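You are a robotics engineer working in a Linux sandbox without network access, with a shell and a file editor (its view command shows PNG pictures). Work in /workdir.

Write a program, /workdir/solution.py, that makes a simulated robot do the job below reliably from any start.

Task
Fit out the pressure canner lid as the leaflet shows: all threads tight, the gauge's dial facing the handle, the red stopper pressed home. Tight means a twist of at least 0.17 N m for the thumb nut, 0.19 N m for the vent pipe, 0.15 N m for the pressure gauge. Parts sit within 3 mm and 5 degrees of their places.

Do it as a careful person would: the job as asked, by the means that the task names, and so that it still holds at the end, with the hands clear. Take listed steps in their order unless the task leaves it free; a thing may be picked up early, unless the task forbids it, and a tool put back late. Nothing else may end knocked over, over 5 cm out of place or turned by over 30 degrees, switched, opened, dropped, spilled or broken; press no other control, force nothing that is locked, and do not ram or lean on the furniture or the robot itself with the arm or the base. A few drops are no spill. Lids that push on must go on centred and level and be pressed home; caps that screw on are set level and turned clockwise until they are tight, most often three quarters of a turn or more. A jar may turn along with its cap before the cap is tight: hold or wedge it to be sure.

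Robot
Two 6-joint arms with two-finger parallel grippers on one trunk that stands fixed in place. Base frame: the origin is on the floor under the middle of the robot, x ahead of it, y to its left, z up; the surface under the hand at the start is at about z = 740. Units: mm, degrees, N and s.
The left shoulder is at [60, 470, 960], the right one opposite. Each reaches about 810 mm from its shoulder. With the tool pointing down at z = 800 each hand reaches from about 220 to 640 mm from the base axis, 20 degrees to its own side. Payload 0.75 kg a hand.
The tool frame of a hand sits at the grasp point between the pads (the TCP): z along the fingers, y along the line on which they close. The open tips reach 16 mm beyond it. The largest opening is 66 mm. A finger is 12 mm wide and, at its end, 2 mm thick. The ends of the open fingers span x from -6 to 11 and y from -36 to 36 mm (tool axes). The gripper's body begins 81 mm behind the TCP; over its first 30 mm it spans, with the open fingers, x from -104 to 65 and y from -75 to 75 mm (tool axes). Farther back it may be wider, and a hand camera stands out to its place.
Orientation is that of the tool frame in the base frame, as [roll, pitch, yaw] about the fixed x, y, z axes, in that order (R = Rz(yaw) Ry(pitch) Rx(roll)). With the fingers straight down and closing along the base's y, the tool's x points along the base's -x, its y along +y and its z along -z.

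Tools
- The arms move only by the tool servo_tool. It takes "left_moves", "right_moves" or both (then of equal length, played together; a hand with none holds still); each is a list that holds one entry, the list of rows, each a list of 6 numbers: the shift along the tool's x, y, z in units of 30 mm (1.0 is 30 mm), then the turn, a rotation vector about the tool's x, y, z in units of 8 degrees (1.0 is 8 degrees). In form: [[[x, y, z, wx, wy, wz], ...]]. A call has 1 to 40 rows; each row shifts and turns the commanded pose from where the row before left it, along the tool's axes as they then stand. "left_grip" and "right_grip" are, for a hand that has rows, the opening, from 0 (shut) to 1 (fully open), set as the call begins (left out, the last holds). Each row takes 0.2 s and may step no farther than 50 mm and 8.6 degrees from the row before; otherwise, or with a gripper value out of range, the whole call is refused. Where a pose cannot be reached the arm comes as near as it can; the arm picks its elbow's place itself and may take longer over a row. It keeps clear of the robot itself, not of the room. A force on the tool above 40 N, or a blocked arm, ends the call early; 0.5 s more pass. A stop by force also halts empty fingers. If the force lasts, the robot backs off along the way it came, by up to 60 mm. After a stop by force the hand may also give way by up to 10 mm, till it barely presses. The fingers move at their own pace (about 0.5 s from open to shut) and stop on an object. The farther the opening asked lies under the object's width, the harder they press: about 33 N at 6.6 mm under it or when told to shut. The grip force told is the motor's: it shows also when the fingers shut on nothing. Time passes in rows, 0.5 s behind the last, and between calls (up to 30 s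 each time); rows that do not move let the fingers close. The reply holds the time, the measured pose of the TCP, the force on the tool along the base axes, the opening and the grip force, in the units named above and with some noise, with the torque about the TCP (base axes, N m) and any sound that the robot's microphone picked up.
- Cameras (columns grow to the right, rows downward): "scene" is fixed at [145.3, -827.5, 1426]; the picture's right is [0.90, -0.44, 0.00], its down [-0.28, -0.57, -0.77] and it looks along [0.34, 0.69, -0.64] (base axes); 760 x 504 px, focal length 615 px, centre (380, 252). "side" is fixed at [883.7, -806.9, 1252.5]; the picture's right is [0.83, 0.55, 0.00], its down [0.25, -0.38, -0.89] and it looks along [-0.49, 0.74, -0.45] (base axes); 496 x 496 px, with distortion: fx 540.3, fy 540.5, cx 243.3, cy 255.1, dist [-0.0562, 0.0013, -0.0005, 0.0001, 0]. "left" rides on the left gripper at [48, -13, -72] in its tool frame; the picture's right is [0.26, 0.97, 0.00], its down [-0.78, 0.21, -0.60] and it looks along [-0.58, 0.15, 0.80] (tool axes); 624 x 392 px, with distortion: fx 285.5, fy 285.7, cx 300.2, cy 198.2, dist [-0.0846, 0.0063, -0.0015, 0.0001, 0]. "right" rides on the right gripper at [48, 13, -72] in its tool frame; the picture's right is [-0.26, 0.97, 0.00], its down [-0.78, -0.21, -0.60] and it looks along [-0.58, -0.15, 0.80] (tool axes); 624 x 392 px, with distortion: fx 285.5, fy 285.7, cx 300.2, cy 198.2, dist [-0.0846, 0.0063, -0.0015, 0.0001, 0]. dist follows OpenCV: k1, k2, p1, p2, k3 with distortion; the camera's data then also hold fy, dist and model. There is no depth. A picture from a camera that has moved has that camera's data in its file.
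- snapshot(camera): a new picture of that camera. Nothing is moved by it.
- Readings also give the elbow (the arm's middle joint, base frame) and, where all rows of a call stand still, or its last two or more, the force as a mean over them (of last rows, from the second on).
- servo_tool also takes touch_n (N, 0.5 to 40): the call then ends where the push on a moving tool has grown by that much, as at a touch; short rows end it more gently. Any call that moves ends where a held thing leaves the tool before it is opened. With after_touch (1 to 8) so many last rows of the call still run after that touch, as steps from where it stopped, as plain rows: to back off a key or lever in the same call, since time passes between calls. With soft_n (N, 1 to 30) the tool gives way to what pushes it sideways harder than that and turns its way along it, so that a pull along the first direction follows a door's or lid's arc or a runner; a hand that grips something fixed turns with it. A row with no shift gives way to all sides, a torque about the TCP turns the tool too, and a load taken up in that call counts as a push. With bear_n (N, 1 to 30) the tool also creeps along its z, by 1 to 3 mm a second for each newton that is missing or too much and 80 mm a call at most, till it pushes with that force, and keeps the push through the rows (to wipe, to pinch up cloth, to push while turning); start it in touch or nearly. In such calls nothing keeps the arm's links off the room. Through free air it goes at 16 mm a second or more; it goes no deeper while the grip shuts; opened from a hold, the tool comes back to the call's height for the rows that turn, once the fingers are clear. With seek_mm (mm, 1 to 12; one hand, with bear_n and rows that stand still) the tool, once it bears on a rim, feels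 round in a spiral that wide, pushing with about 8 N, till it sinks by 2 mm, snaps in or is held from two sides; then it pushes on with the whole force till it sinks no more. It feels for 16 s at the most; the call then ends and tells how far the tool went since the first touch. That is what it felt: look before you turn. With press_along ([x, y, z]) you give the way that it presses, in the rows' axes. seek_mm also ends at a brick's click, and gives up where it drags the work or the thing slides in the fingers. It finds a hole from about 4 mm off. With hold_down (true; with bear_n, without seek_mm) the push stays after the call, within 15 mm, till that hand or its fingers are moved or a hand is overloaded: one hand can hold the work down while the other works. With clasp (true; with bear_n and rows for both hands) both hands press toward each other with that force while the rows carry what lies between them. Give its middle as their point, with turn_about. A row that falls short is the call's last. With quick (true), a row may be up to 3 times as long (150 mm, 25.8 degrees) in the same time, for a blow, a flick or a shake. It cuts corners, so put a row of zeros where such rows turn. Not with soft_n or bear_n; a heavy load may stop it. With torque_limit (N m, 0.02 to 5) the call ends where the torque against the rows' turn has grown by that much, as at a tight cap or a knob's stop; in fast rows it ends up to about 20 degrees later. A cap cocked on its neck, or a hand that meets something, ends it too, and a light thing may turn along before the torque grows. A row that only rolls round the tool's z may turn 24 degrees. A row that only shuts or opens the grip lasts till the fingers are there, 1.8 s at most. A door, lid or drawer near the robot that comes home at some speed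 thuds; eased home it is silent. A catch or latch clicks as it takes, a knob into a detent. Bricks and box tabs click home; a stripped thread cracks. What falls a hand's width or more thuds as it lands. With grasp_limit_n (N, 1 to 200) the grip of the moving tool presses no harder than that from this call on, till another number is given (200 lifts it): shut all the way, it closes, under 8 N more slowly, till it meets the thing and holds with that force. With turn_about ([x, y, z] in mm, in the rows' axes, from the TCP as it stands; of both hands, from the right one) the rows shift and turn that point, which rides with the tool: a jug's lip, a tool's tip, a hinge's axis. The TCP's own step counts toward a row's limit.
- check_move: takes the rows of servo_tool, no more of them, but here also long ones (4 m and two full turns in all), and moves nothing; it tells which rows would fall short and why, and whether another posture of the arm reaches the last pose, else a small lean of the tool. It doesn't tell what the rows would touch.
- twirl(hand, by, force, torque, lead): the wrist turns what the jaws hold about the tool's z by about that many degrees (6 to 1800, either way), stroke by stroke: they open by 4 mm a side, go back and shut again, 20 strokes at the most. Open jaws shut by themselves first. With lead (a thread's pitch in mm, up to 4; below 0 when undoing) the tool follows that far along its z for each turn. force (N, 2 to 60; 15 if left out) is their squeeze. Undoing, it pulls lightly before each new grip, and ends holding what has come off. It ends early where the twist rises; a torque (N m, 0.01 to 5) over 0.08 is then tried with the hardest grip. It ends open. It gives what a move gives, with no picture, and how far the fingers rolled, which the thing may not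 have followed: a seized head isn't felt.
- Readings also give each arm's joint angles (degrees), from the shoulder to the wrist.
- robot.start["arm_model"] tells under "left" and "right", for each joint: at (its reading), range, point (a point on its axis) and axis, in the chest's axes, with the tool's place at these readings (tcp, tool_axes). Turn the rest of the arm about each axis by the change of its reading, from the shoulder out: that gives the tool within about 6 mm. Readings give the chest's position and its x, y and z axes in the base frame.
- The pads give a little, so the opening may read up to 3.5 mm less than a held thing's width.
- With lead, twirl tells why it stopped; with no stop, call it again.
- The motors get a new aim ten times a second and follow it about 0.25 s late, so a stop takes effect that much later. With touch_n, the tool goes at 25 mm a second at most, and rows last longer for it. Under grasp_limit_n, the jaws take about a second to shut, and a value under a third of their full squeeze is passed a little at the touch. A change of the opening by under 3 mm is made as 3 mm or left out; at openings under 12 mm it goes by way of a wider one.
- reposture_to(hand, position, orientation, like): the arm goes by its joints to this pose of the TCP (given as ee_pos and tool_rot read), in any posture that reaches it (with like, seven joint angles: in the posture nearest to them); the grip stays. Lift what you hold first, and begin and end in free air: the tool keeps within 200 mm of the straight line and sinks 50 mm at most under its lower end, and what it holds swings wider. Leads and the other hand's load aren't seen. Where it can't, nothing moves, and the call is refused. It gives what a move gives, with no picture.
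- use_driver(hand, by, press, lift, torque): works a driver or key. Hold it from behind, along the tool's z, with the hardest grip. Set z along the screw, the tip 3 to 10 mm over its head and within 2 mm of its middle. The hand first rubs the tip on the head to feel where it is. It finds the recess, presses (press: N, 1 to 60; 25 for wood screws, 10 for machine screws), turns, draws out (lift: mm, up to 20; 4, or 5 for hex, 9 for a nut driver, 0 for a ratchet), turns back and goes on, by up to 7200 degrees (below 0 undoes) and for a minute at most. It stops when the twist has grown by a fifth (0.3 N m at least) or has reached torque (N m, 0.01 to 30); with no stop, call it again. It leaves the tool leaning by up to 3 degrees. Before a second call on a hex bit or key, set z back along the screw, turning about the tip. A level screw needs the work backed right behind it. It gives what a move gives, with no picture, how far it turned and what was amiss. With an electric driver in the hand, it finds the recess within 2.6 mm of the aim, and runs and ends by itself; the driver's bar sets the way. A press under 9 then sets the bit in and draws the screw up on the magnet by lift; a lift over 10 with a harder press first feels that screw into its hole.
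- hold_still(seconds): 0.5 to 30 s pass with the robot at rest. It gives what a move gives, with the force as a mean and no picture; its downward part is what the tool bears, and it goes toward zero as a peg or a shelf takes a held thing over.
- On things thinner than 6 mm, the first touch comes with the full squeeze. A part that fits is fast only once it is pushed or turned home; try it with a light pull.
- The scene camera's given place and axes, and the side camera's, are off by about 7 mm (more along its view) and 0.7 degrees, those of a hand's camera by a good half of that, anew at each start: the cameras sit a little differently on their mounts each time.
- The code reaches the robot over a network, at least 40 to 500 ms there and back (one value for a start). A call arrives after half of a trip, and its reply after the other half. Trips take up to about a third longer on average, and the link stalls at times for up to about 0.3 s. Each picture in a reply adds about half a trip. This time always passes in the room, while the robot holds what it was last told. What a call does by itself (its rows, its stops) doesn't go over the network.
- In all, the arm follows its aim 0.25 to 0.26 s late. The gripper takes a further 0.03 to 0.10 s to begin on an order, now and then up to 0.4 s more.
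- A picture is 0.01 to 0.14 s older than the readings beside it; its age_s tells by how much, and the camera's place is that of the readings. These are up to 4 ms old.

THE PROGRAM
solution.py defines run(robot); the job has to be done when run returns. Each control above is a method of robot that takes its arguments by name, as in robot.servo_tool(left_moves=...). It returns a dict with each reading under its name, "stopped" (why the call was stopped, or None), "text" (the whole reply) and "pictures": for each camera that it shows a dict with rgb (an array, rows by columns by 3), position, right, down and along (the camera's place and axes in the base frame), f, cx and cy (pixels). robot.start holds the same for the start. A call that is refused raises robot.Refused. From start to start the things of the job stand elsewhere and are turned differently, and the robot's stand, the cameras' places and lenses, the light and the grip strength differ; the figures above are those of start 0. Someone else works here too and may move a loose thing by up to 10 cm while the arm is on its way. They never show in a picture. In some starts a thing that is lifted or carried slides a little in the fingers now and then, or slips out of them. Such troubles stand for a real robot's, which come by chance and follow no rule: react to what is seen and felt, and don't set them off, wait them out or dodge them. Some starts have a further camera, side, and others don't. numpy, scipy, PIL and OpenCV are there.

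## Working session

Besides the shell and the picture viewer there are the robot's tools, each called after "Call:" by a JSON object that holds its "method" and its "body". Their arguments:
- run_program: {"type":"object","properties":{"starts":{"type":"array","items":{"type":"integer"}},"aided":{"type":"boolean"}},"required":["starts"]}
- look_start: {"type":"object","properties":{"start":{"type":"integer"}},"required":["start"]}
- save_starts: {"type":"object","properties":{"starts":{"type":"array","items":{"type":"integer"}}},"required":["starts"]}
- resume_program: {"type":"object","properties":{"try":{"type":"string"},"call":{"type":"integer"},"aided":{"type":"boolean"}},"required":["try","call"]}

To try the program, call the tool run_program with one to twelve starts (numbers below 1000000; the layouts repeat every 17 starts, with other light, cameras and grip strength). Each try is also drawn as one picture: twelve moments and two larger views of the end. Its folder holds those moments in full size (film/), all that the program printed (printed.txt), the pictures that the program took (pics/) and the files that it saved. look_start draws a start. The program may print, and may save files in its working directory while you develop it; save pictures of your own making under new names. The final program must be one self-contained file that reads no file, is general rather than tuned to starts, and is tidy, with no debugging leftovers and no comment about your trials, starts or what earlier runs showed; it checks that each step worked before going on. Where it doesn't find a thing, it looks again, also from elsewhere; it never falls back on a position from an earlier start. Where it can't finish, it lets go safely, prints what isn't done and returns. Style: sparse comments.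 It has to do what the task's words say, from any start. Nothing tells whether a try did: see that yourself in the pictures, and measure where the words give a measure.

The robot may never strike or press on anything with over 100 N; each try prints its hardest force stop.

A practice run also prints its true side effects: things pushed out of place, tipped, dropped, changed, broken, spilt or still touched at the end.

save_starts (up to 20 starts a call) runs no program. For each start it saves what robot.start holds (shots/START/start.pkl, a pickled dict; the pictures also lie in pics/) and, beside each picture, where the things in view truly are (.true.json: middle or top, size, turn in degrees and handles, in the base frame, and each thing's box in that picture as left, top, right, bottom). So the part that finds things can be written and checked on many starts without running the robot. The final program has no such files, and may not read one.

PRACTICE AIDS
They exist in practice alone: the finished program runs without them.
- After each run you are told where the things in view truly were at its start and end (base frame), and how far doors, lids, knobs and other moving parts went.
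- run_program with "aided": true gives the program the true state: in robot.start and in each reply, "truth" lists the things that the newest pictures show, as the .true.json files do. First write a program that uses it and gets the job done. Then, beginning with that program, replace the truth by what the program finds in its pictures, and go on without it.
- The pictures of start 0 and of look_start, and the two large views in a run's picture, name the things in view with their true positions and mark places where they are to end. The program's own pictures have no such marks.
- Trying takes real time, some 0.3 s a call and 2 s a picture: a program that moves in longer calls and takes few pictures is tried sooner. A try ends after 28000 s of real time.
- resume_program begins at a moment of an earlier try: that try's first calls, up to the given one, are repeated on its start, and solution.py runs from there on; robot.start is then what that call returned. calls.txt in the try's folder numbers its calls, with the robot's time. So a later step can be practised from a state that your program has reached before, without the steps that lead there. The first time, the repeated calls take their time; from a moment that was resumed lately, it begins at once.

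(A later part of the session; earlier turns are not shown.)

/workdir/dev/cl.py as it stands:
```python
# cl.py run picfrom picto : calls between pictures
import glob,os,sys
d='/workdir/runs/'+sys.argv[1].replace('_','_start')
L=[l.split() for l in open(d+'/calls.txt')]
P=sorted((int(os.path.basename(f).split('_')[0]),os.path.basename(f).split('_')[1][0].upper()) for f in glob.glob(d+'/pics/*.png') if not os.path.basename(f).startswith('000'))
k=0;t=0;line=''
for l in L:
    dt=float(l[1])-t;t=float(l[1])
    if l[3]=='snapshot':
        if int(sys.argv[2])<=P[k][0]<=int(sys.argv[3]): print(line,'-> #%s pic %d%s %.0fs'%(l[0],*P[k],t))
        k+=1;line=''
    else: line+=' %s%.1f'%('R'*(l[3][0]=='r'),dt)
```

```bash
cd /workdir && python3 dev/cl.py 035_1707 0 2000 | cut -c1-170 | awk 'NF>12' ; cat > solution.py <<'E'
def run(robot):
    print(robot.start['text'])
    for camera in ('right', 'scene', 'side'):
        try:
            robot.snapshot(camera=camera)
        except Exception as e:
            print(e)
E
grep -n "def off_plank" -A12 src/h_plan.py; grep -n "PLANK" src/*.py
```

```text
 1.9 1.2 1.1 1.6 1.5 1.6 1.2 1.5 1.6 1.5 1.6 -> #112 pic 134L 217s
 2.0 1.6 1.2 1.1 1.4 1.4 1.3 1.5 1.4 1.3 1.2 0.9 1.2 2.0 1.9 R1.0 -> #147 pic 173L 299s
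 2.1 1.1 1.2 1.3 1.2 1.1 1.2 1.3 1.3 1.2 1.2 -> #181 pic 210L 354s
 2.5 2.0 1.9 2.0 2.0 2.1 1.1 1.2 1.5 3.6 R1.0 -> #193 pic 223L 375s
 2.0 1.1 1.6 1.2 1.9 2.0 1.9 2.0 1.9 2.0 1.5 1.0 1.1 1.0 3.6 R0.9 -> #210 pic 241L 402s
 1.9 1.4 1.2 2.1 2.0 2.0 2.0 2.0 2.0 1.5 1.0 1.1 1.0 3.6 R0.9 -> #226 pic 259L 428s
 1.9 1.5 1.1 1.1 2.0 2.0 1.9 2.0 2.0 1.9 1.6 0.9 1.2 1.5 3.6 R0.9 -> #243 pic 277L 456s
 2.0 1.3 1.2 2.0 1.9 2.0 1.9 2.0 1.9 1.6 0.9 0.9 1.4 3.8 R0.9 -> #259 pic 294L 482s
 1.4 1.4 1.5 2.0 2.0 2.0 1.9 2.0 1.9 1.5 1.1 1.2 1.5 3.6 R0.9 -> #275 pic 311L 508s
 1.4 1.5 1.2 2.0 2.2 2.0 1.9 2.0 2.0 1.6 0.9 1.2 0.9 3.6 R0.9 -> #291 pic 328L 533s
 1.4 1.2 1.6 1.2 1.1 2.0 1.7 1.5 1.6 1.5 1.6 1.5 1.6 1.5 2.1 2.2 2.1 2.2 2.1 2.2 2.1 1.0 1.1 2.0 5.6 R0.9 -> #318 pic 356L 580s
 2.2 1.2 1.1 1.2 1.2 1.1 1.3 1.2 1.2 1.2 1.1 -> #347 pic 387L 624s
 2.6 2.0 1.9 2.0 1.9 1.7 1.0 1.1 1.6 3.5 R0.9 -> #359 pic 399L 645s
 1.4 1.2 1.1 1.3 1.2 1.1 1.2 2.1 2.0 2.0 2.1 1.9 2.0 1.6 0.9 1.1 1.5 3.5 R0.9 -> #379 pic 420L 675s
 1.9 1.1 1.2 1.6 1.1 1.1 1.2 2.0 1.9 2.0 1.9 2.1 2.0 1.6 0.9 1.2 1.5 3.5 R0.9 -> #399 pic 441L 706s
 2.0 1.2 1.2 1.5 1.2 1.1 2.0 2.0 2.0 1.9 2.0 1.9 1.6 0.9 1.2 0.9 3.6 R0.9 -> #418 pic 461L 736s
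 1.9 1.1 1.2 1.5 1.2 1.9 2.0 1.9 2.2 2.2 1.9 1.6 0.9 1.2 1.6 3.6 R0.9 -> #436 pic 479L 764s
 2.0 1.5 1.2 1.2 2.0 2.0 1.9 2.0 1.9 2.0 1.6 0.9 1.2 1.5 3.5 R1.0 -> #453 pic 497L 792s
 1.7 1.6 1.1 1.1 1.2 2.0 2.0 1.9 1.9 2.0 2.1 1.5 1.0 1.1 1.6 3.5 R1.0 -> #471 pic 516L 821s
 1.9 1.3 1.2 1.4 1.1 1.1 1.2 1.9 2.0 1.5 1.6 1.5 1.6 1.6 2.1 2.2 2.1 2.2 2.2 2.1 1.0 1.1 2.2 4.3 R1.0 -> #497 pic 543L 864s
 2.2 1.1 1.2 1.2 1.3 1.0 1.3 1.3 -> #564 pic 612L 973s
 2.2 1.2 1.2 1.2 1.2 1.2 1.1 0.9 1.2 1.2 1.1 -> #629 pic 679R 1085s
 2.7 1.9 2.0 1.9 2.0 1.7 0.9 1.4 1.6 3.3 R0.9 -> #641 pic 691R 1106s
 2.2 1.2 1.6 1.1 1.1 1.2 2.0 1.9 2.0 2.0 2.0 1.9 1.6 1.0 1.1 1.5 3.6 R0.9 -> #660 pic 711R 1136s
 2.2 1.1 1.1 1.6 1.1 1.2 1.9 2.0 2.0 2.1 2.0 1.9 1.7 1.0 1.1 1.5 3.5 R1.0 -> #679 pic 730R 1166s
 1.6 1.1 1.1 1.6 1.2 1.2 1.1 1.9 2.0 2.2 1.9 2.0 1.9 1.6 0.9 1.2 1.5 3.6 R0.9 -> #699 pic 751R 1197s
 2.1 1.1 1.2 1.6 1.1 1.2 1.1 1.9 2.0 2.0 1.9 1.9 1.8 1.5 1.6 0.9 1.2 1.9 5.1 R1.0 -> #720 pic 773R 1231s
 2.7 2.2 1.9 2.2 1.5 0.9 1.1 2.0 0.9 2.4 R1.0 -> #778 pic 832L 1322s
 2.5 1.6 1.7 2.2 1.9 2.0 1.9 0.9 1.2 2.0 1.0 2.4 R1.0 -> #792 pic 846L 1345s
 2.5 1.2 1.6 1.7 1.9 2.0 2.0 2.0 0.9 1.0 0.9 2.0 0.9 2.4 R0.9 -> #808 pic 863L 1369s
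 2.6 1.6 1.7 1.9 1.9 2.0 2.0 0.9 1.2 1.9 0.9 2.4 R0.9 -> #822 pic 877L 1391s
 2.5 1.6 1.7 1.9 2.0 2.0 1.9 1.0 1.1 1.9 1.0 2.5 R1.0 -> #836 pic 891L 1414s
 2.5 1.3 1.7 1.9 2.0 2.0 1.9 1.0 1.1 2.0 0.9 2.4 R1.0 -> #850 pic 905L 1436s
 2.5 1.3 1.2 1.7 2.0 1.9 1.9 1.9 1.0 0.9 1.2 1.9 1.0 2.3 R0.9 -> #866 pic 922L 1459s
 2.4 1.6 1.1 1.2 1.6 2.0 1.9 2.0 1.6 2.1 2.2 2.1 2.1 2.2 2.2 2.2 1.0 1.1 2.0 3.1 R1.0 -> #888 pic 944L 1498s
 2.3 1.2 1.1 1.2 1.1 1.2 1.1 1.3 1.1 -> #946 pic 1004R 1606s
 2.6 1.4 1.1 1.2 1.2 1.2 1.1 1.2 1.1 1.3 2.0 5.3 R1.0 4.1 R1.0 -> #976 pic 1034R 1662s
 2.8 1.2 1.1 1.2 1.2 1.2 1.1 1.2 1.4 0.9 1.4 1.4 -> #1011 pic 1070R 1720s
 2.7 1.1 1.0 1.4 1.5 1.1 1.5 1.4 1.6 1.6 -> #1050 pic 1110R 1783s
 2.1 0.8 0.9 1.0 0.9 1.2 1.6 3.2 R1.0 2.0 R0.9 -> #1062 pic 1122R 1799s
 2.5 1.3 1.1 1.2 1.3 1.4 1.6 1.3 1.2 1.4 1.2 0.9 1.1 2.1 4.8 R1.1 4.8 R0.9 -> #1095 pic 1156R 1869s
 2.5 1.1 1.2 1.2 1.1 1.1 1.4 1.1 1.1 1.2 1.1 1.4 -> #1130 pic 1191R 1929s
src/a_base.py:134:PLANK_EDGE = np.array([198.0, 851.0])
src/a_base.py:141:    return np.linalg.norm((apply(tools, KNUCKLES)[..., ::2] - PLANK_EDGE).clip(0), axis=-1).min(-1) - 12
```

Call:
{"method": "resume_program", "body": {"try": "037_start1712", "call": 664}}

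```text
start 1712: the program ran to its end; ended at 1054 s after 3 calls; force stops 1, the hardest at 40 N; side effects: canner vent is still touched; picture: runs/040_start1712/film.png
truly, at the start (base frame, mm): canner lid middle [451.0, -3.0, 780.0], turned -91.0 degrees; bridge handle middle [576.0, 344.0, 767.0], turned 136.0 degrees; sealing washer middle [427.0, 320.0, 759.0], turned -92.0 degrees; sealing washer middle [425.0, 260.0, 759.0], turned -92.0 degrees; pressure regulator middle [308.0, -312.0, 773.0], turned 177.0 degrees; weight ring middle [592.0, -272.0, 755.0], turned 96.0 degrees; weight ring middle [582.0, -384.0, 755.0], turned -92.0 degrees; thumb nut middle [430.0, 195.0, 758.0], turned 134.0 degrees; thumb nut middle [273.0, 337.0, 748.0], turned 98.0 degrees; vent pipe middle [355.0, 209.0, 759.0], turned -161.0 degrees; pressure gauge middle [477.0, -360.0, 761.0], turned -26.0 degrees; safety stopper middle [480.0, 275.0, 759.0], turned 110.0 degrees; canner parts board middle [455.0, -280.0, 749.0], turned -90.0 degrees; canner parts board middle [456.0, 289.0, 751.0], turned -92.0 degrees; canner lid leaflet middle [728.0, 12.0, 873.0], turned -90.0 degrees
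truly, at the end (base frame, mm): canner lid middle [358.0, 35.0, 780.0], turned -89.0 degrees; bridge handle middle [357.0, 35.0, 793.0], turned 91.0 degrees; sealing washer middle [286.0, 64.0, 784.0], turned 121.0 degrees; sealing washer middle [434.0, 37.0, 784.0], turned -2.0 degrees; pressure regulator middle [308.0, -312.0, 773.0], turned 177.0 degrees; weight ring middle [592.0, -272.0, 755.0], turned 96.0 degrees; weight ring middle [582.0, -384.0, 755.0], turned -92.0 degrees; thumb nut middle [357.0, 93.0, 818.0], turned -17.0 degrees; thumb nut middle [359.0, -23.0, 818.0], turned -130.0 degrees; vent pipe middle [285.0, 64.0, 814.0], turned -45.0 degrees; pressure gauge middle [477.0, -360.0, 761.0], turned -26.0 degrees; safety stopper middle [480.0, 275.0, 759.0], turned 110.0 degrees; canner parts board middle [456.0, 289.0, 751.0], turned -92.0 degrees; canner parts board middle [455.0, -280.0, 749.0], turned -90.0 degrees; canner lid leaflet middle [728.0, 12.0, 873.0], turned -90.0 degrees
clock: 1053.0
left_ee_pos: [246.7, 454.7, 1027.4]
left_tool_rot: [178.2, -0.1, -178.6]
left_ft_force: [3.2, -0.1, 0.9]
left_ft_torque: [-0.06, -0.09, -0.03]
left_grip_width: 36.5
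left_finger_force: 0.0
left_joint angles: [6.5, -32.5, 0.0, 126.0, -1.7, 86.9, 8.0]
left_elbow: [-50.0, 483.0, 1245.1]
right_ee_pos: [284.2, 60.5, 811.1]
right_tool_rot: [179.7, 1.6, -2.6]
right_ft_force: [8.5, 19.9, 3.5]
right_ft_torque: [-0.31, 0.17, 0.02]
right_grip_width: 23.6
right_finger_force: 28.5
right_joint angles: [66.6, 57.6, 0.0, 44.0, 1.4, 79.3, -111.1]
right_elbow: [173.1, -207.9, 1070.9]
right joints allow a turn about the tool's z of: [280.0, -60.0]
chest position: [-0.0, -0.1, 959.8]
chest axes: [[1.0, 0.0, 0.0001], [0.0, 1.0, 0.0001], [-0.0001, -0.0001, 1.0]]
stops so far: 1, the hardest at 40 N
stopped in row 2 (right hand): the force on the tool passed its limit at 40 N (the readings are from after the stop); the commanded pose is now the measured one
```

```bash
cd /workdir && cp dev/final_b.py solution.py && cmp solution.py runs/037_start1712/solution.py && echo same
```

```text
same
```

Call:
{"method": "run_program", "body": {"starts": [1716,1717,1718,1719,1720,1721,1722,1723]}}

```text
start 1716: the program ran to its end; ended at 2148 s after 1291 calls; force stops 0; side effects: none; picture: runs/041_start1716/film.png
truly, at the start (base frame, mm): canner lid middle [512.0, 5.0, 780.0], turned -94.0 degrees; bridge handle middle [665.0, 289.0, 763.0], turned -30.0 degrees; sealing washer middle [477.0, 311.0, 759.0], turned -90.0 degrees; sealing washer middle [477.0, 251.0, 759.0], turned -90.0 degrees; pressure regulator middle [633.0, -255.0, 773.0], turned 124.0 degrees; weight ring middle [489.0, -283.0, 755.0], turned 80.0 degrees; weight ring middle [374.0, -384.0, 755.0], turned -159.0 degrees; thumb nut middle [558.0, 372.0, 758.0], turned 52.0 degrees; thumb nut middle [419.0, 211.0, 758.0], turned -152.0 degrees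; vent pipe middle [500.0, 375.0, 759.0], turned 80.0 degrees; pressure gauge middle [557.0, -381.0, 761.0], turned -32.0 degrees; safety stopper middle [347.0, 192.0, 749.0], turned -57.0 degrees; canner parts board middle [507.0, 281.0, 751.0], turned -90.0 degrees; canner parts board middle [509.0, -284.0, 749.0], turned -89.0 degrees
truly, at the end (base frame, mm): canner lid middle [485.0, 5.0, 780.0], turned -94.0 degrees; bridge handle middle [485.0, 5.0, 793.0], turned -94.0 degrees; sealing washer middle [560.0, 0.0, 784.0], turned -169.0 degrees; sealing washer middle [415.0, 39.0, 784.0], turned 115.0 degrees; pressure regulator middle [415.0, 40.0, 827.0], turned 149.0 degrees; weight ring middle [416.0, 41.0, 824.0], turned 15.0 degrees; weight ring middle [416.0, 40.0, 814.0], turned 0.0 degrees; thumb nut middle [489.0, 63.0, 818.0], turned 179.0 degrees; thumb nut middle [481.0, -53.0, 818.0], turned 169.0 degrees; vent pipe middle [415.0, 40.0, 808.0], turned 156.0 degrees; pressure gauge middle [561.0, 0.0, 823.0], turned -96.0 degrees; safety stopper middle [415.0, -41.0, 787.0], turned 30.0 degrees; canner parts board middle [509.0, -284.0, 749.0], turned -89.0 degrees; canner parts board middle [507.0, 281.0, 751.0], turned -90.0 degrees

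start 1717: the program ran to its end; ended at 2245 s after 1222 calls; force stops 1, the hardest at 40 N; side effects: none; picture: runs/041_start1717/film.png
truly, at the start (base frame, mm): canner lid middle [506.0, -105.0, 780.0], turned -87.0 degrees; bridge handle middle [603.0, 233.0, 767.0], turned -69.0 degrees; sealing washer middle [475.0, 210.0, 759.0], turned -90.0 degrees; sealing washer middle [475.0, 150.0, 759.0], turned -90.0 degrees; pressure regulator middle [484.0, -402.0, 773.0], turned 86.0 degrees; weight ring middle [378.0, -349.0, 755.0], turned 147.0 degrees; weight ring middle [595.0, -336.0, 755.0], turned -7.0 degrees; thumb nut middle [507.0, 78.0, 758.0], turned -60.0 degrees; thumb nut middle [432.0, 33.0, 748.0], turned -170.0 degrees; vent pipe middle [319.0, 294.0, 749.0], turned -63.0 degrees; pressure gauge middle [392.0, -464.0, 761.0], turned -67.0 degrees; safety stopper middle [534.0, 247.0, 759.0], turned -128.0 degrees; canner parts board middle [505.0, 180.0, 751.0], turned -90.0 degrees; canner parts board middle [505.0, -380.0, 749.0], turned -90.0 degrees
truly, at the end (base frame, mm): canner lid middle [472.0, -105.0, 780.0], turned -89.0 degrees; bridge handle middle [471.0, -105.0, 793.0], turned -89.0 degrees; sealing washer middle [400.0, -76.0, 784.0], turned -41.0 degrees; sealing washer middle [547.0, -104.0, 784.0], turned -163.0 degrees; pressure regulator middle [400.0, -77.0, 827.0], turned 118.0 degrees; weight ring middle [400.0, -77.0, 824.0], turned 147.0 degrees; weight ring middle [401.0, -76.0, 814.0], turned -160.0 degrees; thumb nut middle [473.0, -163.0, 818.0], turned 42.0 degrees; thumb nut middle [471.0, -47.0, 818.0], turned -16.0 degrees; vent pipe middle [400.0, -76.0, 808.0], turned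 6.0 degrees; pressure gauge middle [548.0, -104.0, 823.0], turned -91.0 degrees; safety stopper middle [407.0, -156.0, 787.0], turned -83.0 degrees; canner parts board middle [506.0, -380.0, 749.0], turned -90.0 degrees
Setback: stopped in row 3 (right hand): the force on the tool passed its limit at 40 N (the readings are from after the stop); the commanded pose is now the measured one

start 1718: the program ran to its end; ended at 2594 s after 1598 calls; force stops 0; side effects: none; picture: runs/041_start1718/film.png
truly, at the start (base frame, mm): canner lid middle [399.0, -92.0, 780.0], turned -92.0 degrees; bridge handle middle [532.0, 213.0, 763.0], turned 51.0 degrees; sealing washer middle [375.0, 210.0, 759.0], turned -90.0 degrees; sealing washer middle [375.0, 150.0, 759.0], turned -90.0 degrees; pressure regulator middle [410.0, -452.0, 773.0], turned -167.0 degrees; weight ring middle [320.0, -344.0, 755.0], turned -40.0 degrees; weight ring middle [423.0, -337.0, 755.0], turned -77.0 degrees; thumb nut middle [368.0, 299.0, 754.0], turned -31.0 degrees; thumb nut middle [283.0, 187.0, 758.0], turned -144.0 degrees; vent pipe middle [278.0, 266.0, 759.0], turned 99.0 degrees; pressure gauge middle [490.0, -378.0, 761.0], turned 42.0 degrees; safety stopper middle [280.0, 95.0, 759.0], turned 110.0 degrees; canner parts board middle [405.0, 180.0, 751.0], turned -90.0 degrees; canner parts board middle [383.0, -376.0, 749.0], turned -94.0 degrees; canner lid leaflet middle [682.0, -168.0, 873.0], turned -90.0 degrees
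truly, at the end (base frame, mm): canner lid middle [367.0, -90.0, 780.0], turned -90.0 degrees; bridge handle middle [366.0, -90.0, 793.0], turned -90.0 degrees; sealing washer middle [295.0, -61.0, 784.0], turned -150.0 degrees; sealing washer middle [443.0, -89.0, 784.0], turned -122.0 degrees; pressure regulator middle [295.0, -61.0, 827.0], turned -169.0 degrees; weight ring middle [295.0, -61.0, 824.0], turned 172.0 degrees; weight ring middle [295.0, -60.0, 814.0], turned 135.0 degrees; thumb nut middle [367.0, -148.0, 818.0], turned -16.0 degrees; thumb nut middle [366.0, -32.0, 818.0], turned -151.0 degrees; vent pipe middle [295.0, -61.0, 808.0], turned 119.0 degrees; pressure gauge middle [443.0, -90.0, 823.0], turned -89.0 degrees; safety stopper middle [301.0, -141.0, 787.0], turned -28.0 degrees; canner parts board middle [383.0, -376.0, 749.0], turned -94.0 degrees; canner parts board middle [405.0, 180.0, 751.0], turned -90.0 degrees
Setback: the gauge does not face the handle

start 1719: the program ran to its end; ended at 1951 s after 1243 calls; force stops 0; side effects: none; picture: runs/041_start1719/film.png
truly, at the start (base frame, mm): canner lid middle [450.0, -7.0, 780.0], turned -90.0 degrees; bridge handle middle [562.0, 345.0, 767.0], turned -120.0 degrees; sealing washer middle [425.0, 310.0, 759.0], turned -90.0 degrees; sealing washer middle [425.0, 250.0, 759.0], turned -90.0 degrees; pressure regulator middle [433.0, -389.0, 773.0], turned -94.0 degrees; weight ring middle [308.0, -299.0, 755.0], turned 176.0 degrees; weight ring middle [497.0, -291.0, 755.0], turned 12.0 degrees; thumb nut middle [294.0, 193.0, 753.0], turned 161.0 degrees; thumb nut middle [346.0, 401.0, 753.0], turned -68.0 degrees; vent pipe middle [490.0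, 231.0, 759.0], turned 25.0 degrees; pressure gauge middle [345.0, -231.0, 761.0], turned 60.0 degrees; safety stopper middle [415.0, 176.0, 759.0], turned -97.0 degrees; canner parts board middle [455.0, -280.0, 749.0], turned -90.0 degrees; canner parts board middle [455.0, 280.0, 751.0], turned -90.0 degrees; canner lid leaflet middle [723.0, 26.0, 873.0], turned -89.0 degrees
truly, at the end (base frame, mm): canner lid middle [417.0, -2.0, 780.0], turned -90.0 degrees; bridge handle middle [417.0, -2.0, 793.0], turned -89.0 degrees; sealing washer middle [493.0, -1.0, 784.0], turned 121.0 degrees; sealing washer middle [346.0, 28.0, 784.0], turned 72.0 degrees; pressure regulator middle [346.0, 28.0, 827.0], turned 87.0 degrees; weight ring middle [345.0, 29.0, 824.0], turned -18.0 degrees; weight ring middle [346.0, 28.0, 814.0], turned 161.0 degrees; thumb nut middle [417.0, -60.0, 818.0], turned 89.0 degrees; thumb nut middle [417.0, 56.0, 818.0], turned -108.0 degrees; vent pipe middle [345.0, 28.0, 808.0], turned 116.0 degrees; pressure gauge middle [493.0, -2.0, 823.0], turned -90.0 degrees; safety stopper middle [351.0, -52.0, 787.0], turned 81.0 degrees; canner parts board middle [455.0, 280.0, 751.0], turned -90.0 degrees; canner parts board middle [455.0, -280.0, 749.0], turned -90.0 degrees
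Setback: a pose is out of reach

start 1720: the program ran to its end; ended at 2464 s after 1391 calls; force stops 0; side effects: none; picture: runs/041_start1720/film.png
truly, at the start (base frame, mm): canner lid middle [516.0, -2.0, 780.0], turned -86.0 degrees; bridge handle middle [679.0, 291.0, 763.0], turned 24.0 degrees; sealing washer middle [475.0, 310.0, 759.0], turned -90.0 degrees; sealing washer middle [475.0, 250.0, 759.0], turned -90.0 degrees; pressure regulator middle [563.0, -233.0, 773.0], turned -133.0 degrees; weight ring middle [409.0, -313.0, 755.0], turned -6.0 degrees; weight ring middle [479.0, -366.0, 755.0], turned 175.0 degrees; thumb nut middle [421.0, 193.0, 758.0], turned 143.0 degrees; thumb nut middle [360.0, 252.0, 758.0], turned -14.0 degrees; vent pipe middle [417.0, 378.0, 759.0], turned -16.0 degrees; pressure gauge middle [543.0, -387.0, 761.0], turned 169.0 degrees; safety stopper middle [518.0, 263.0, 759.0], turned -130.0 degrees; canner parts board middle [505.0, 280.0, 751.0], turned -90.0 degrees; canner parts board middle [505.0, -280.0, 749.0], turned -90.0 degrees
truly, at the end (base frame, mm): canner lid middle [483.0, -4.0, 780.0], turned -82.0 degrees; bridge handle middle [483.0, -4.0, 793.0], turned -83.0 degrees; sealing washer middle [557.0, 8.0, 784.0], turned 129.0 degrees; sealing washer middle [407.0, 15.0, 784.0], turned 7.0 degrees; pressure regulator middle [407.0, 15.0, 827.0], turned 61.0 degrees; weight ring middle [408.0, 15.0, 814.0], turned -102.0 degrees; weight ring middle [407.0, 15.0, 824.0], turned -34.0 degrees; thumb nut middle [491.0, -61.0, 818.0], turned 103.0 degrees; thumb nut middle [475.0, 54.0, 818.0], turned -161.0 degrees; vent pipe middle [407.0, 16.0, 808.0], turned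 -176.0 degrees; pressure gauge middle [558.0, 7.0, 823.0], turned -81.0 degrees; safety stopper middle [425.0, -63.0, 787.0], turned -78.0 degrees; canner parts board middle [505.0, -280.0, 749.0], turned -90.0 degrees; canner parts board middle [505.0, 279.0, 751.0], turned -90.0 degrees
Setback: stopped in row 6 (left hand): the held thing left the tool; the commanded pose is now the measured one

start 1721: the program ran to its end; ended at 2242 s after 1394 calls; force stops 0; side effects: none; picture: runs/041_start1721/film.png
truly, at the start (base frame, mm): canner lid middle [449.0, 50.0, 780.0], turned -86.0 degrees; bridge handle middle [530.0, 371.0, 767.0], turned 168.0 degrees; sealing washer middle [423.0, 365.0, 759.0], turned -89.0 degrees; sealing washer middle [424.0, 305.0, 759.0], turned -89.0 degrees; pressure regulator middle [588.0, -210.0, 773.0], turned 165.0 degrees; weight ring middle [428.0, -333.0, 755.0], turned 11.0 degrees; weight ring middle [330.0, -238.0, 755.0], turned 32.0 degrees; thumb nut middle [457.0, 247.0, 758.0], turned 145.0 degrees; thumb nut middle [306.0, 367.0, 758.0], turned 85.0 degrees; vent pipe middle [366.0, 489.0, 749.0], turned 41.0 degrees; pressure gauge middle [507.0, -226.0, 761.0], turned -52.0 degrees; safety stopper middle [370.0, 228.0, 759.0], turned -140.0 degrees; canner parts board middle [436.0, -232.0, 749.0], turned -95.0 degrees; canner parts board middle [454.0, 336.0, 751.0], turned -89.0 degrees; canner lid leaflet middle [727.0, 5.0, 873.0], turned -89.0 degrees
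truly, at the end (base frame, mm): canner lid middle [417.0, 48.0, 780.0], turned -83.0 degrees; bridge handle middle [416.0, 48.0, 793.0], turned 97.0 degrees; sealing washer middle [343.0, 70.0, 784.0], turned 126.0 degrees; sealing washer middle [492.0, 57.0, 784.0], turned -128.0 degrees; pressure regulator middle [343.0, 70.0, 827.0], turned -126.0 degrees; weight ring middle [343.0, 71.0, 824.0], turned 2.0 degrees; weight ring middle [343.0, 71.0, 814.0], turned -36.0 degrees; thumb nut middle [411.0, 106.0, 818.0], turned -150.0 degrees; thumb nut middle [424.0, -9.0, 818.0], turned 160.0 degrees; vent pipe middle [342.0, 70.0, 808.0], turned -102.0 degrees; pressure gauge middle [493.0, 57.0, 823.0], turned -83.0 degrees; safety stopper middle [357.0, -9.0, 787.0], turned 170.0 degrees; canner parts board middle [454.0, 336.0, 751.0], turned -89.0 degrees; canner parts board middle [436.0, -232.0, 749.0], turned -95.0 degrees
Setback: the gauge does not face the handle

start 1722: the program ran to its end; ended at 2067 s after 1319 calls; force stops 1, the hardest at 40 N; side effects: none; picture: runs/041_start1722/film.png
truly, at the start (base frame, mm): canner lid middle [458.0, -47.0, 780.0], turned -172.0 degrees; bridge handle middle [642.0, 274.0, 757.0], turned -108.0 degrees; sealing washer middle [404.0, 285.0, 759.0], turned -83.0 degrees; sealing washer middle [411.0, 226.0, 759.0], turned -83.0 degrees; pressure regulator middle [312.0, -295.0, 773.0], turned -163.0 degrees; weight ring middle [453.0, -402.0, 755.0], turned 133.0 degrees; weight ring middle [393.0, -289.0, 755.0], turned 1.0 degrees; thumb nut middle [465.0, 345.0, 758.0], turned 120.0 degrees; thumb nut middle [299.0, 208.0, 758.0], turned -113.0 degrees; vent pipe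 middle [296.0, 330.0, 759.0], turned 99.0 degrees; pressure gauge middle [330.0, -385.0, 761.0], turned 173.0 degrees; safety stopper middle [330.0, 165.0, 759.0], turned -23.0 degrees; canner parts board middle [438.0, 259.0, 751.0], turned -83.0 degrees; canner parts board middle [451.0, -335.0, 749.0], turned -93.0 degrees
truly, at the end (base frame, mm): canner lid middle [426.0, -43.0, 780.0], turned -170.0 degrees; bridge handle middle [426.0, -43.0, 793.0], turned -171.0 degrees; sealing washer middle [443.0, 33.0, 784.0], turned 35.0 degrees; sealing washer middle [440.0, -118.0, 784.0], turned -88.0 degrees; pressure regulator middle [443.0, 33.0, 827.0], turned 160.0 degrees; weight ring middle [442.0, 33.0, 814.0], turned -95.0 degrees; weight ring middle [442.0, 33.0, 824.0], turned 133.0 degrees; thumb nut middle [483.0, -33.0, 818.0], turned -173.0 degrees; thumb nut middle [369.0, -53.0, 818.0], turned -14.0 degrees; vent pipe middle [444.0, 33.0, 808.0], turned -52.0 degrees; pressure gauge middle [439.0, -118.0, 823.0], turned -171.0 degrees; safety stopper middle [366.0, 13.0, 787.0], turned -80.0 degrees; canner parts board middle [451.0, -335.0, 749.0], turned -93.0 degrees; canner parts board middle [438.0, 259.0, 751.0], turned -83.0 degrees
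Setback: stopped in row 4 (left hand): the held thing left the tool; the commanded pose is now the measured one
Setback: stopped in row 2 (right hand): the force on the tool passed its limit at 40 N (the readings are from after the stop); the commanded pose is now the measured one

start 1723: the program ran to its end; ended at 2076 s after 1370 calls; force stops 0; side effects: none; picture: runs/041_start1723/film.png
truly, at the start (base frame, mm): canner lid middle [495.0, -6.0, 780.0], turned -87.0 degrees; bridge handle middle [665.0, 314.0, 763.0], turned -99.0 degrees; sealing washer middle [474.0, 321.0, 759.0], turned -88.0 degrees; sealing washer middle [476.0, 261.0, 759.0], turned -88.0 degrees; pressure regulator middle [487.0, -231.0, 773.0], turned 47.0 degrees; weight ring middle [559.0, -351.0, 755.0], turned -58.0 degrees; weight ring middle [413.0, -370.0, 755.0], turned -69.0 degrees; thumb nut middle [341.0, 364.0, 753.0], turned -48.0 degrees; thumb nut middle [458.0, 408.0, 754.0], turned -37.0 degrees; vent pipe middle [527.0, 365.0, 759.0], turned 19.0 degrees; pressure gauge middle [631.0, -321.0, 761.0], turned -24.0 degrees; safety stopper middle [365.0, 252.0, 759.0], turned -60.0 degrees; canner parts board middle [505.0, 291.0, 751.0], turned -88.0 degrees; canner parts board middle [505.0, -280.0, 749.0], turned -90.0 degrees
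truly, at the end (base frame, mm): canner lid middle [463.0, -7.0, 780.0], turned -86.0 degrees; bridge handle middle [462.0, -7.0, 793.0], turned -86.0 degrees; sealing washer middle [538.0, 0.0, 784.0], turned 125.0 degrees; sealing washer middle [388.0, 18.0, 784.0], turned -111.0 degrees; pressure regulator middle [389.0, 18.0, 827.0], turned 105.0 degrees; weight ring middle [390.0, 18.0, 824.0], turned -114.0 degrees; weight ring middle [389.0, 17.0, 814.0], turned -137.0 degrees; thumb nut middle [458.0, 51.0, 818.0], turned -144.0 degrees; thumb nut middle [467.0, -65.0, 818.0], turned -10.0 degrees; vent pipe middle [389.0, 17.0, 808.0], turned 140.0 degrees; pressure gauge middle [539.0, -1.0, 823.0], turned -85.0 degrees; safety stopper middle [401.0, -62.0, 787.0], turned 156.0 degrees; canner parts board middle [505.0, 292.0, 751.0], turned -89.0 degrees; canner parts board middle [505.0, -280.0, 749.0], turned -90.0 degrees
Setback: the washer of the vent is askew or beside its place
```

```bash
cd /workdir && cmp solution.py dev/final_b.py && cmp solution.py runs/041_start1723/solution.py && echo "same file as tried"; grep -c "Not done" runs/037_start17*/printed.txt runs/041_start17*/printed.txt | tr '\n' ' '; echo; grep -nE "open\(|pickle|truth|aided|start [0-9]|note\(|keep\(|stash\(|imwrite" solution.py; head -20 solution.py; tail -8 solution.py; for s in 1717 1722; do echo == $s; python3 dev/cl.py 041_$s 0 2000 | cut -c1-190 | tail -62 | awk 'NF>11'; done
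```

```text
same file as tried
runs/037_start1708/printed.txt:0 runs/037_start1709/printed.txt:0 runs/037_start1710/printed.txt:0 runs/037_start1711/printed.txt:0 runs/037_start1712/printed.txt:0 runs/037_start1713/printed.txt:0 runs/037_start1714/printed.txt:0 runs/037_start1715/printed.txt:0 runs/041_start1716/printed.txt:0 runs/041_start1717/printed.txt:0 runs/041_start1718/printed.txt:0 runs/041_start1719/printed.txt:0 runs/041_start1720/printed.txt:0 runs/041_start1721/printed.txt:0 runs/041_start1722/printed.txt:0 runs/041_start1723/printed.txt:0 
"""Fits out a pressure canner lid with two arms. Lengths in mm, angles in degrees."""
import contextlib
import copy
import functools
import itertools

import cv2
import numpy as np
from scipy import ndimage, sparse
from scipy.spatial import ConvexHull
from scipy.spatial.transform import Rotation

HANDS = ('left', 'right')
EX, EY, EZ = np.eye(3)
TABLE_Z, BOARD_Z = 740.0, 750.0


class Trouble(Exception):
    """A step did not work."""


    def park_both(self):
        for arm in sorted(self.arms, key=lambda a: -a.tool[2, 3]):
            self.park(arm)


def run(robot):
    Job(robot).work()
== 1717
 2.4 1.2 1.1 1.2 1.3 1.3 1.2 -> #880 pic 939R 1631s
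 2.8 2.1 2.0 2.1 2.0 2.2 1.5 1.1 1.3 2.0 1.1 2.4 R1.1 -> #894 pic 953R 1655s
 2.6 1.7 1.8 2.0 2.1 2.1 2.0 1.1 2.1 2.0 1.1 2.4 R1.1 -> #908 pic 967R 1679s
 2.6 1.3 1.4 1.3 1.8 2.1 2.0 2.1 2.1 1.0 2.1 2.1 1.0 2.6 R1.1 -> #924 pic 984R 1706s
 2.5 1.2 1.3 1.5 1.2 1.3 1.7 2.1 2.1 2.1 2.0 1.1 1.6 2.1 1.1 2.4 R1.1 -> #942 pic 1002R 1735s
 2.7 1.2 1.5 1.3 1.7 2.1 2.1 2.0 2.1 1.1 1.6 2.1 1.0 2.5 R1.1 -> #958 pic 1018R 1761s
 2.8 1.3 1.4 1.8 2.1 2.0 2.2 2.0 1.1 1.7 2.0 1.2 2.5 R1.1 -> #973 pic 1033R 1787s
 2.6 1.8 1.3 1.7 2.3 2.1 2.0 2.1 1.0 1.9 2.1 1.0 2.6 R1.0 -> #988 pic 1049R 1813s
 2.6 1.2 1.5 1.8 2.2 1.3 2.3 2.2 2.3 2.3 2.2 2.3 2.3 2.2 1.2 1.6 2.1 1.9 R1.1 -> #1008 pic 1069R 1850s
 3.9 1.3 1.3 1.2 1.3 1.0 1.3 1.3 1.4 -> #1044 pic 1106L 1916s
 3.4 1.0 2.1 6.0 R1.1 3.8 R1.1 -> #1052 pic 1114R 1935s
 2.5 1.4 1.3 1.4 1.9 1.9 R1.1 -> #1066 pic 1128R 1961s
 2.4 1.7 1.3 1.4 1.5 1.4 1.5 1.0 1.9 2.1 3.5 R1.1 -> #1091 pic 1154R 2016s
 2.5 1.3 1.2 1.5 1.6 1.4 1.1 1.4 1.7 -> #1124 pic 1187R 2078s
 2.7 1.3 1.2 1.3 1.2 1.3 1.2 1.5 1.3 1.4 1.5 1.4 1.5 -> #1166 pic 1230R 2147s
 1.8 1.2 1.3 1.6 1.3 1.2 1.7 -> #1192 pic 1256R 2192s
 2.8 1.2 1.3 1.2 1.3 1.2 1.3 1.2 1.3 1.2 1.5 1.5 -> #1211 pic 1276R 2219s
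== 1722
 1.3 1.3 1.0 1.1 1.5 1.1 2.4 -> #853 pic 906L 1349s
 2.2 1.0 1.1 0.8 1.1 1.0 1.1 -> #867 pic 921L 1370s
 2.6 1.8 2.0 1.8 1.9 1.0 0.9 1.4 1.9 0.9 2.4 R0.9 -> #880 pic 934L 1389s
 2.4 1.5 1.1 1.0 1.5 1.9 1.9 1.9 2.1 0.8 1.5 1.9 0.8 2.3 R0.9 -> #896 pic 950L 1413s
 2.3 1.1 1.0 1.3 1.0 1.6 1.9 1.8 1.9 1.8 0.9 1.5 1.8 0.9 2.7 R0.9 -> #913 pic 967L 1437s
 2.7 1.4 1.1 1.0 1.6 1.8 2.0 1.8 1.9 0.8 1.5 1.9 0.8 2.6 R0.8 -> #929 pic 984L 1461s
 2.4 1.3 1.6 1.8 1.9 1.8 2.0 0.8 1.5 1.9 1.0 2.2 R0.8 -> #943 pic 998L 1482s
 2.3 1.5 1.6 1.8 1.9 2.1 1.8 0.9 1.4 1.9 0.9 2.2 R0.9 -> #957 pic 1012L 1504s
 2.4 1.3 1.5 2.0 1.8 1.9 2.0 0.9 1.2 1.8 1.1 2.2 R0.9 -> #971 pic 1027L 1525s
 2.6 1.1 1.4 1.6 1.8 1.9 1.2 2.1 2.0 2.1 2.1 2.0 2.0 2.1 2.0 0.9 1.4 1.9 2.7 R0.9 -> #992 pic 1048L 1561s
 2.2 1.1 1.1 1.1 1.0 1.0 1.2 1.0 1.0 1.2 1.1 1.0 1.1 1.1 1.0 1.1 1.0 1.0 2.0 1.3 0.9 1.1 1.1 1.2 1.0 1.5 1.6 1.7 1.5 1.2 1.5 -> #1047 pic 1104L 1637s
 2.3 1.0 1.1 1.0 0.9 1.0 1.5 1.4 1.3 1.0 1.1 1.1 1.2 1.3 1.2 -> #1063 pic 1120L 1656s
 2.3 1.1 1.4 1.1 1.1 1.0 1.2 1.7 1.6 R0.8 -> #1088 pic 1146R 1692s
 2.3 1.4 1.1 1.2 1.1 1.0 1.1 1.1 1.0 0.9 1.0 1.9 1.7 R0.9 -> #1119 pic 1177R 1754s
 2.4 0.9 1.1 1.2 1.1 0.8 1.2 1.3 -> #1150 pic 1209R 1808s
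 1.8 1.1 1.8 4.6 R0.9 5.0 R0.9 -> #1158 pic 1217L 1824s
 2.2 1.1 1.0 1.1 1.0 1.1 1.2 1.3 1.2 1.3 1.3 1.4 1.3 -> #1196 pic 1256R 1880s
 2.4 1.0 1.1 1.0 1.1 0.8 1.1 1.1 1.4 1.0 1.3 1.4 -> #1239 pic 1299R 1939s
 2.4 1.5 1.0 1.1 1.0 1.1 1.3 1.0 1.1 1.0 1.1 1.0 1.1 1.1 1.0 1.0 1.1 1.1 1.0 1.1 1.0 1.1 1.1 1.0 1.1 1.0 1.1 1.1 1.0 1.0 1.1 1.0 1.1 1.0 1.1 1.0 1.1 1.0 1.1 1.1 1.0 1.1 1.1 1.0 1.0 1.1 1.1 1
```

View /workdir/runs/041_start1722/film.png

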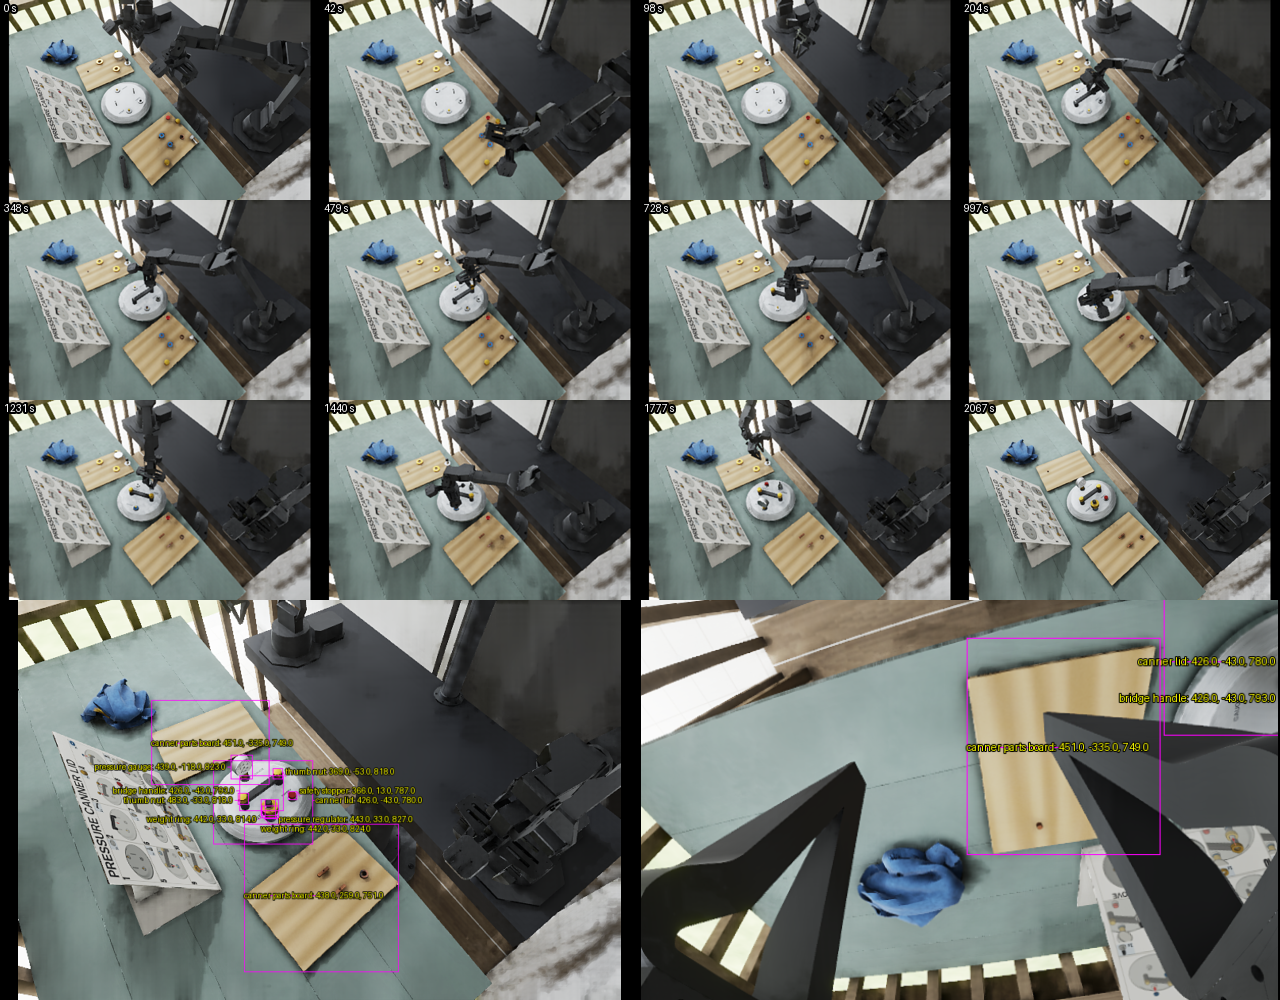

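View /workdir/runs/041_start1717/film.png

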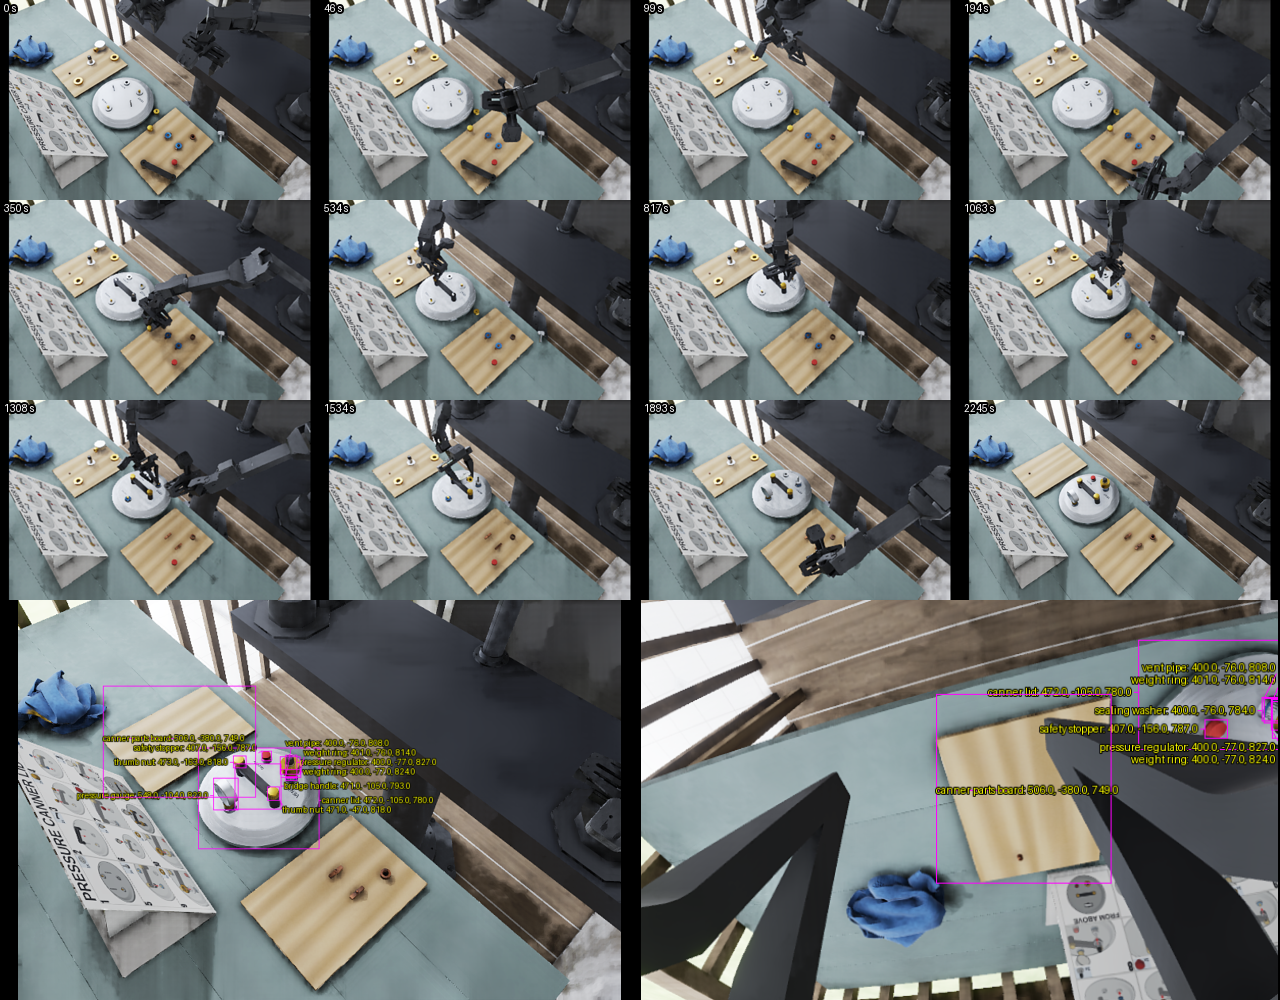

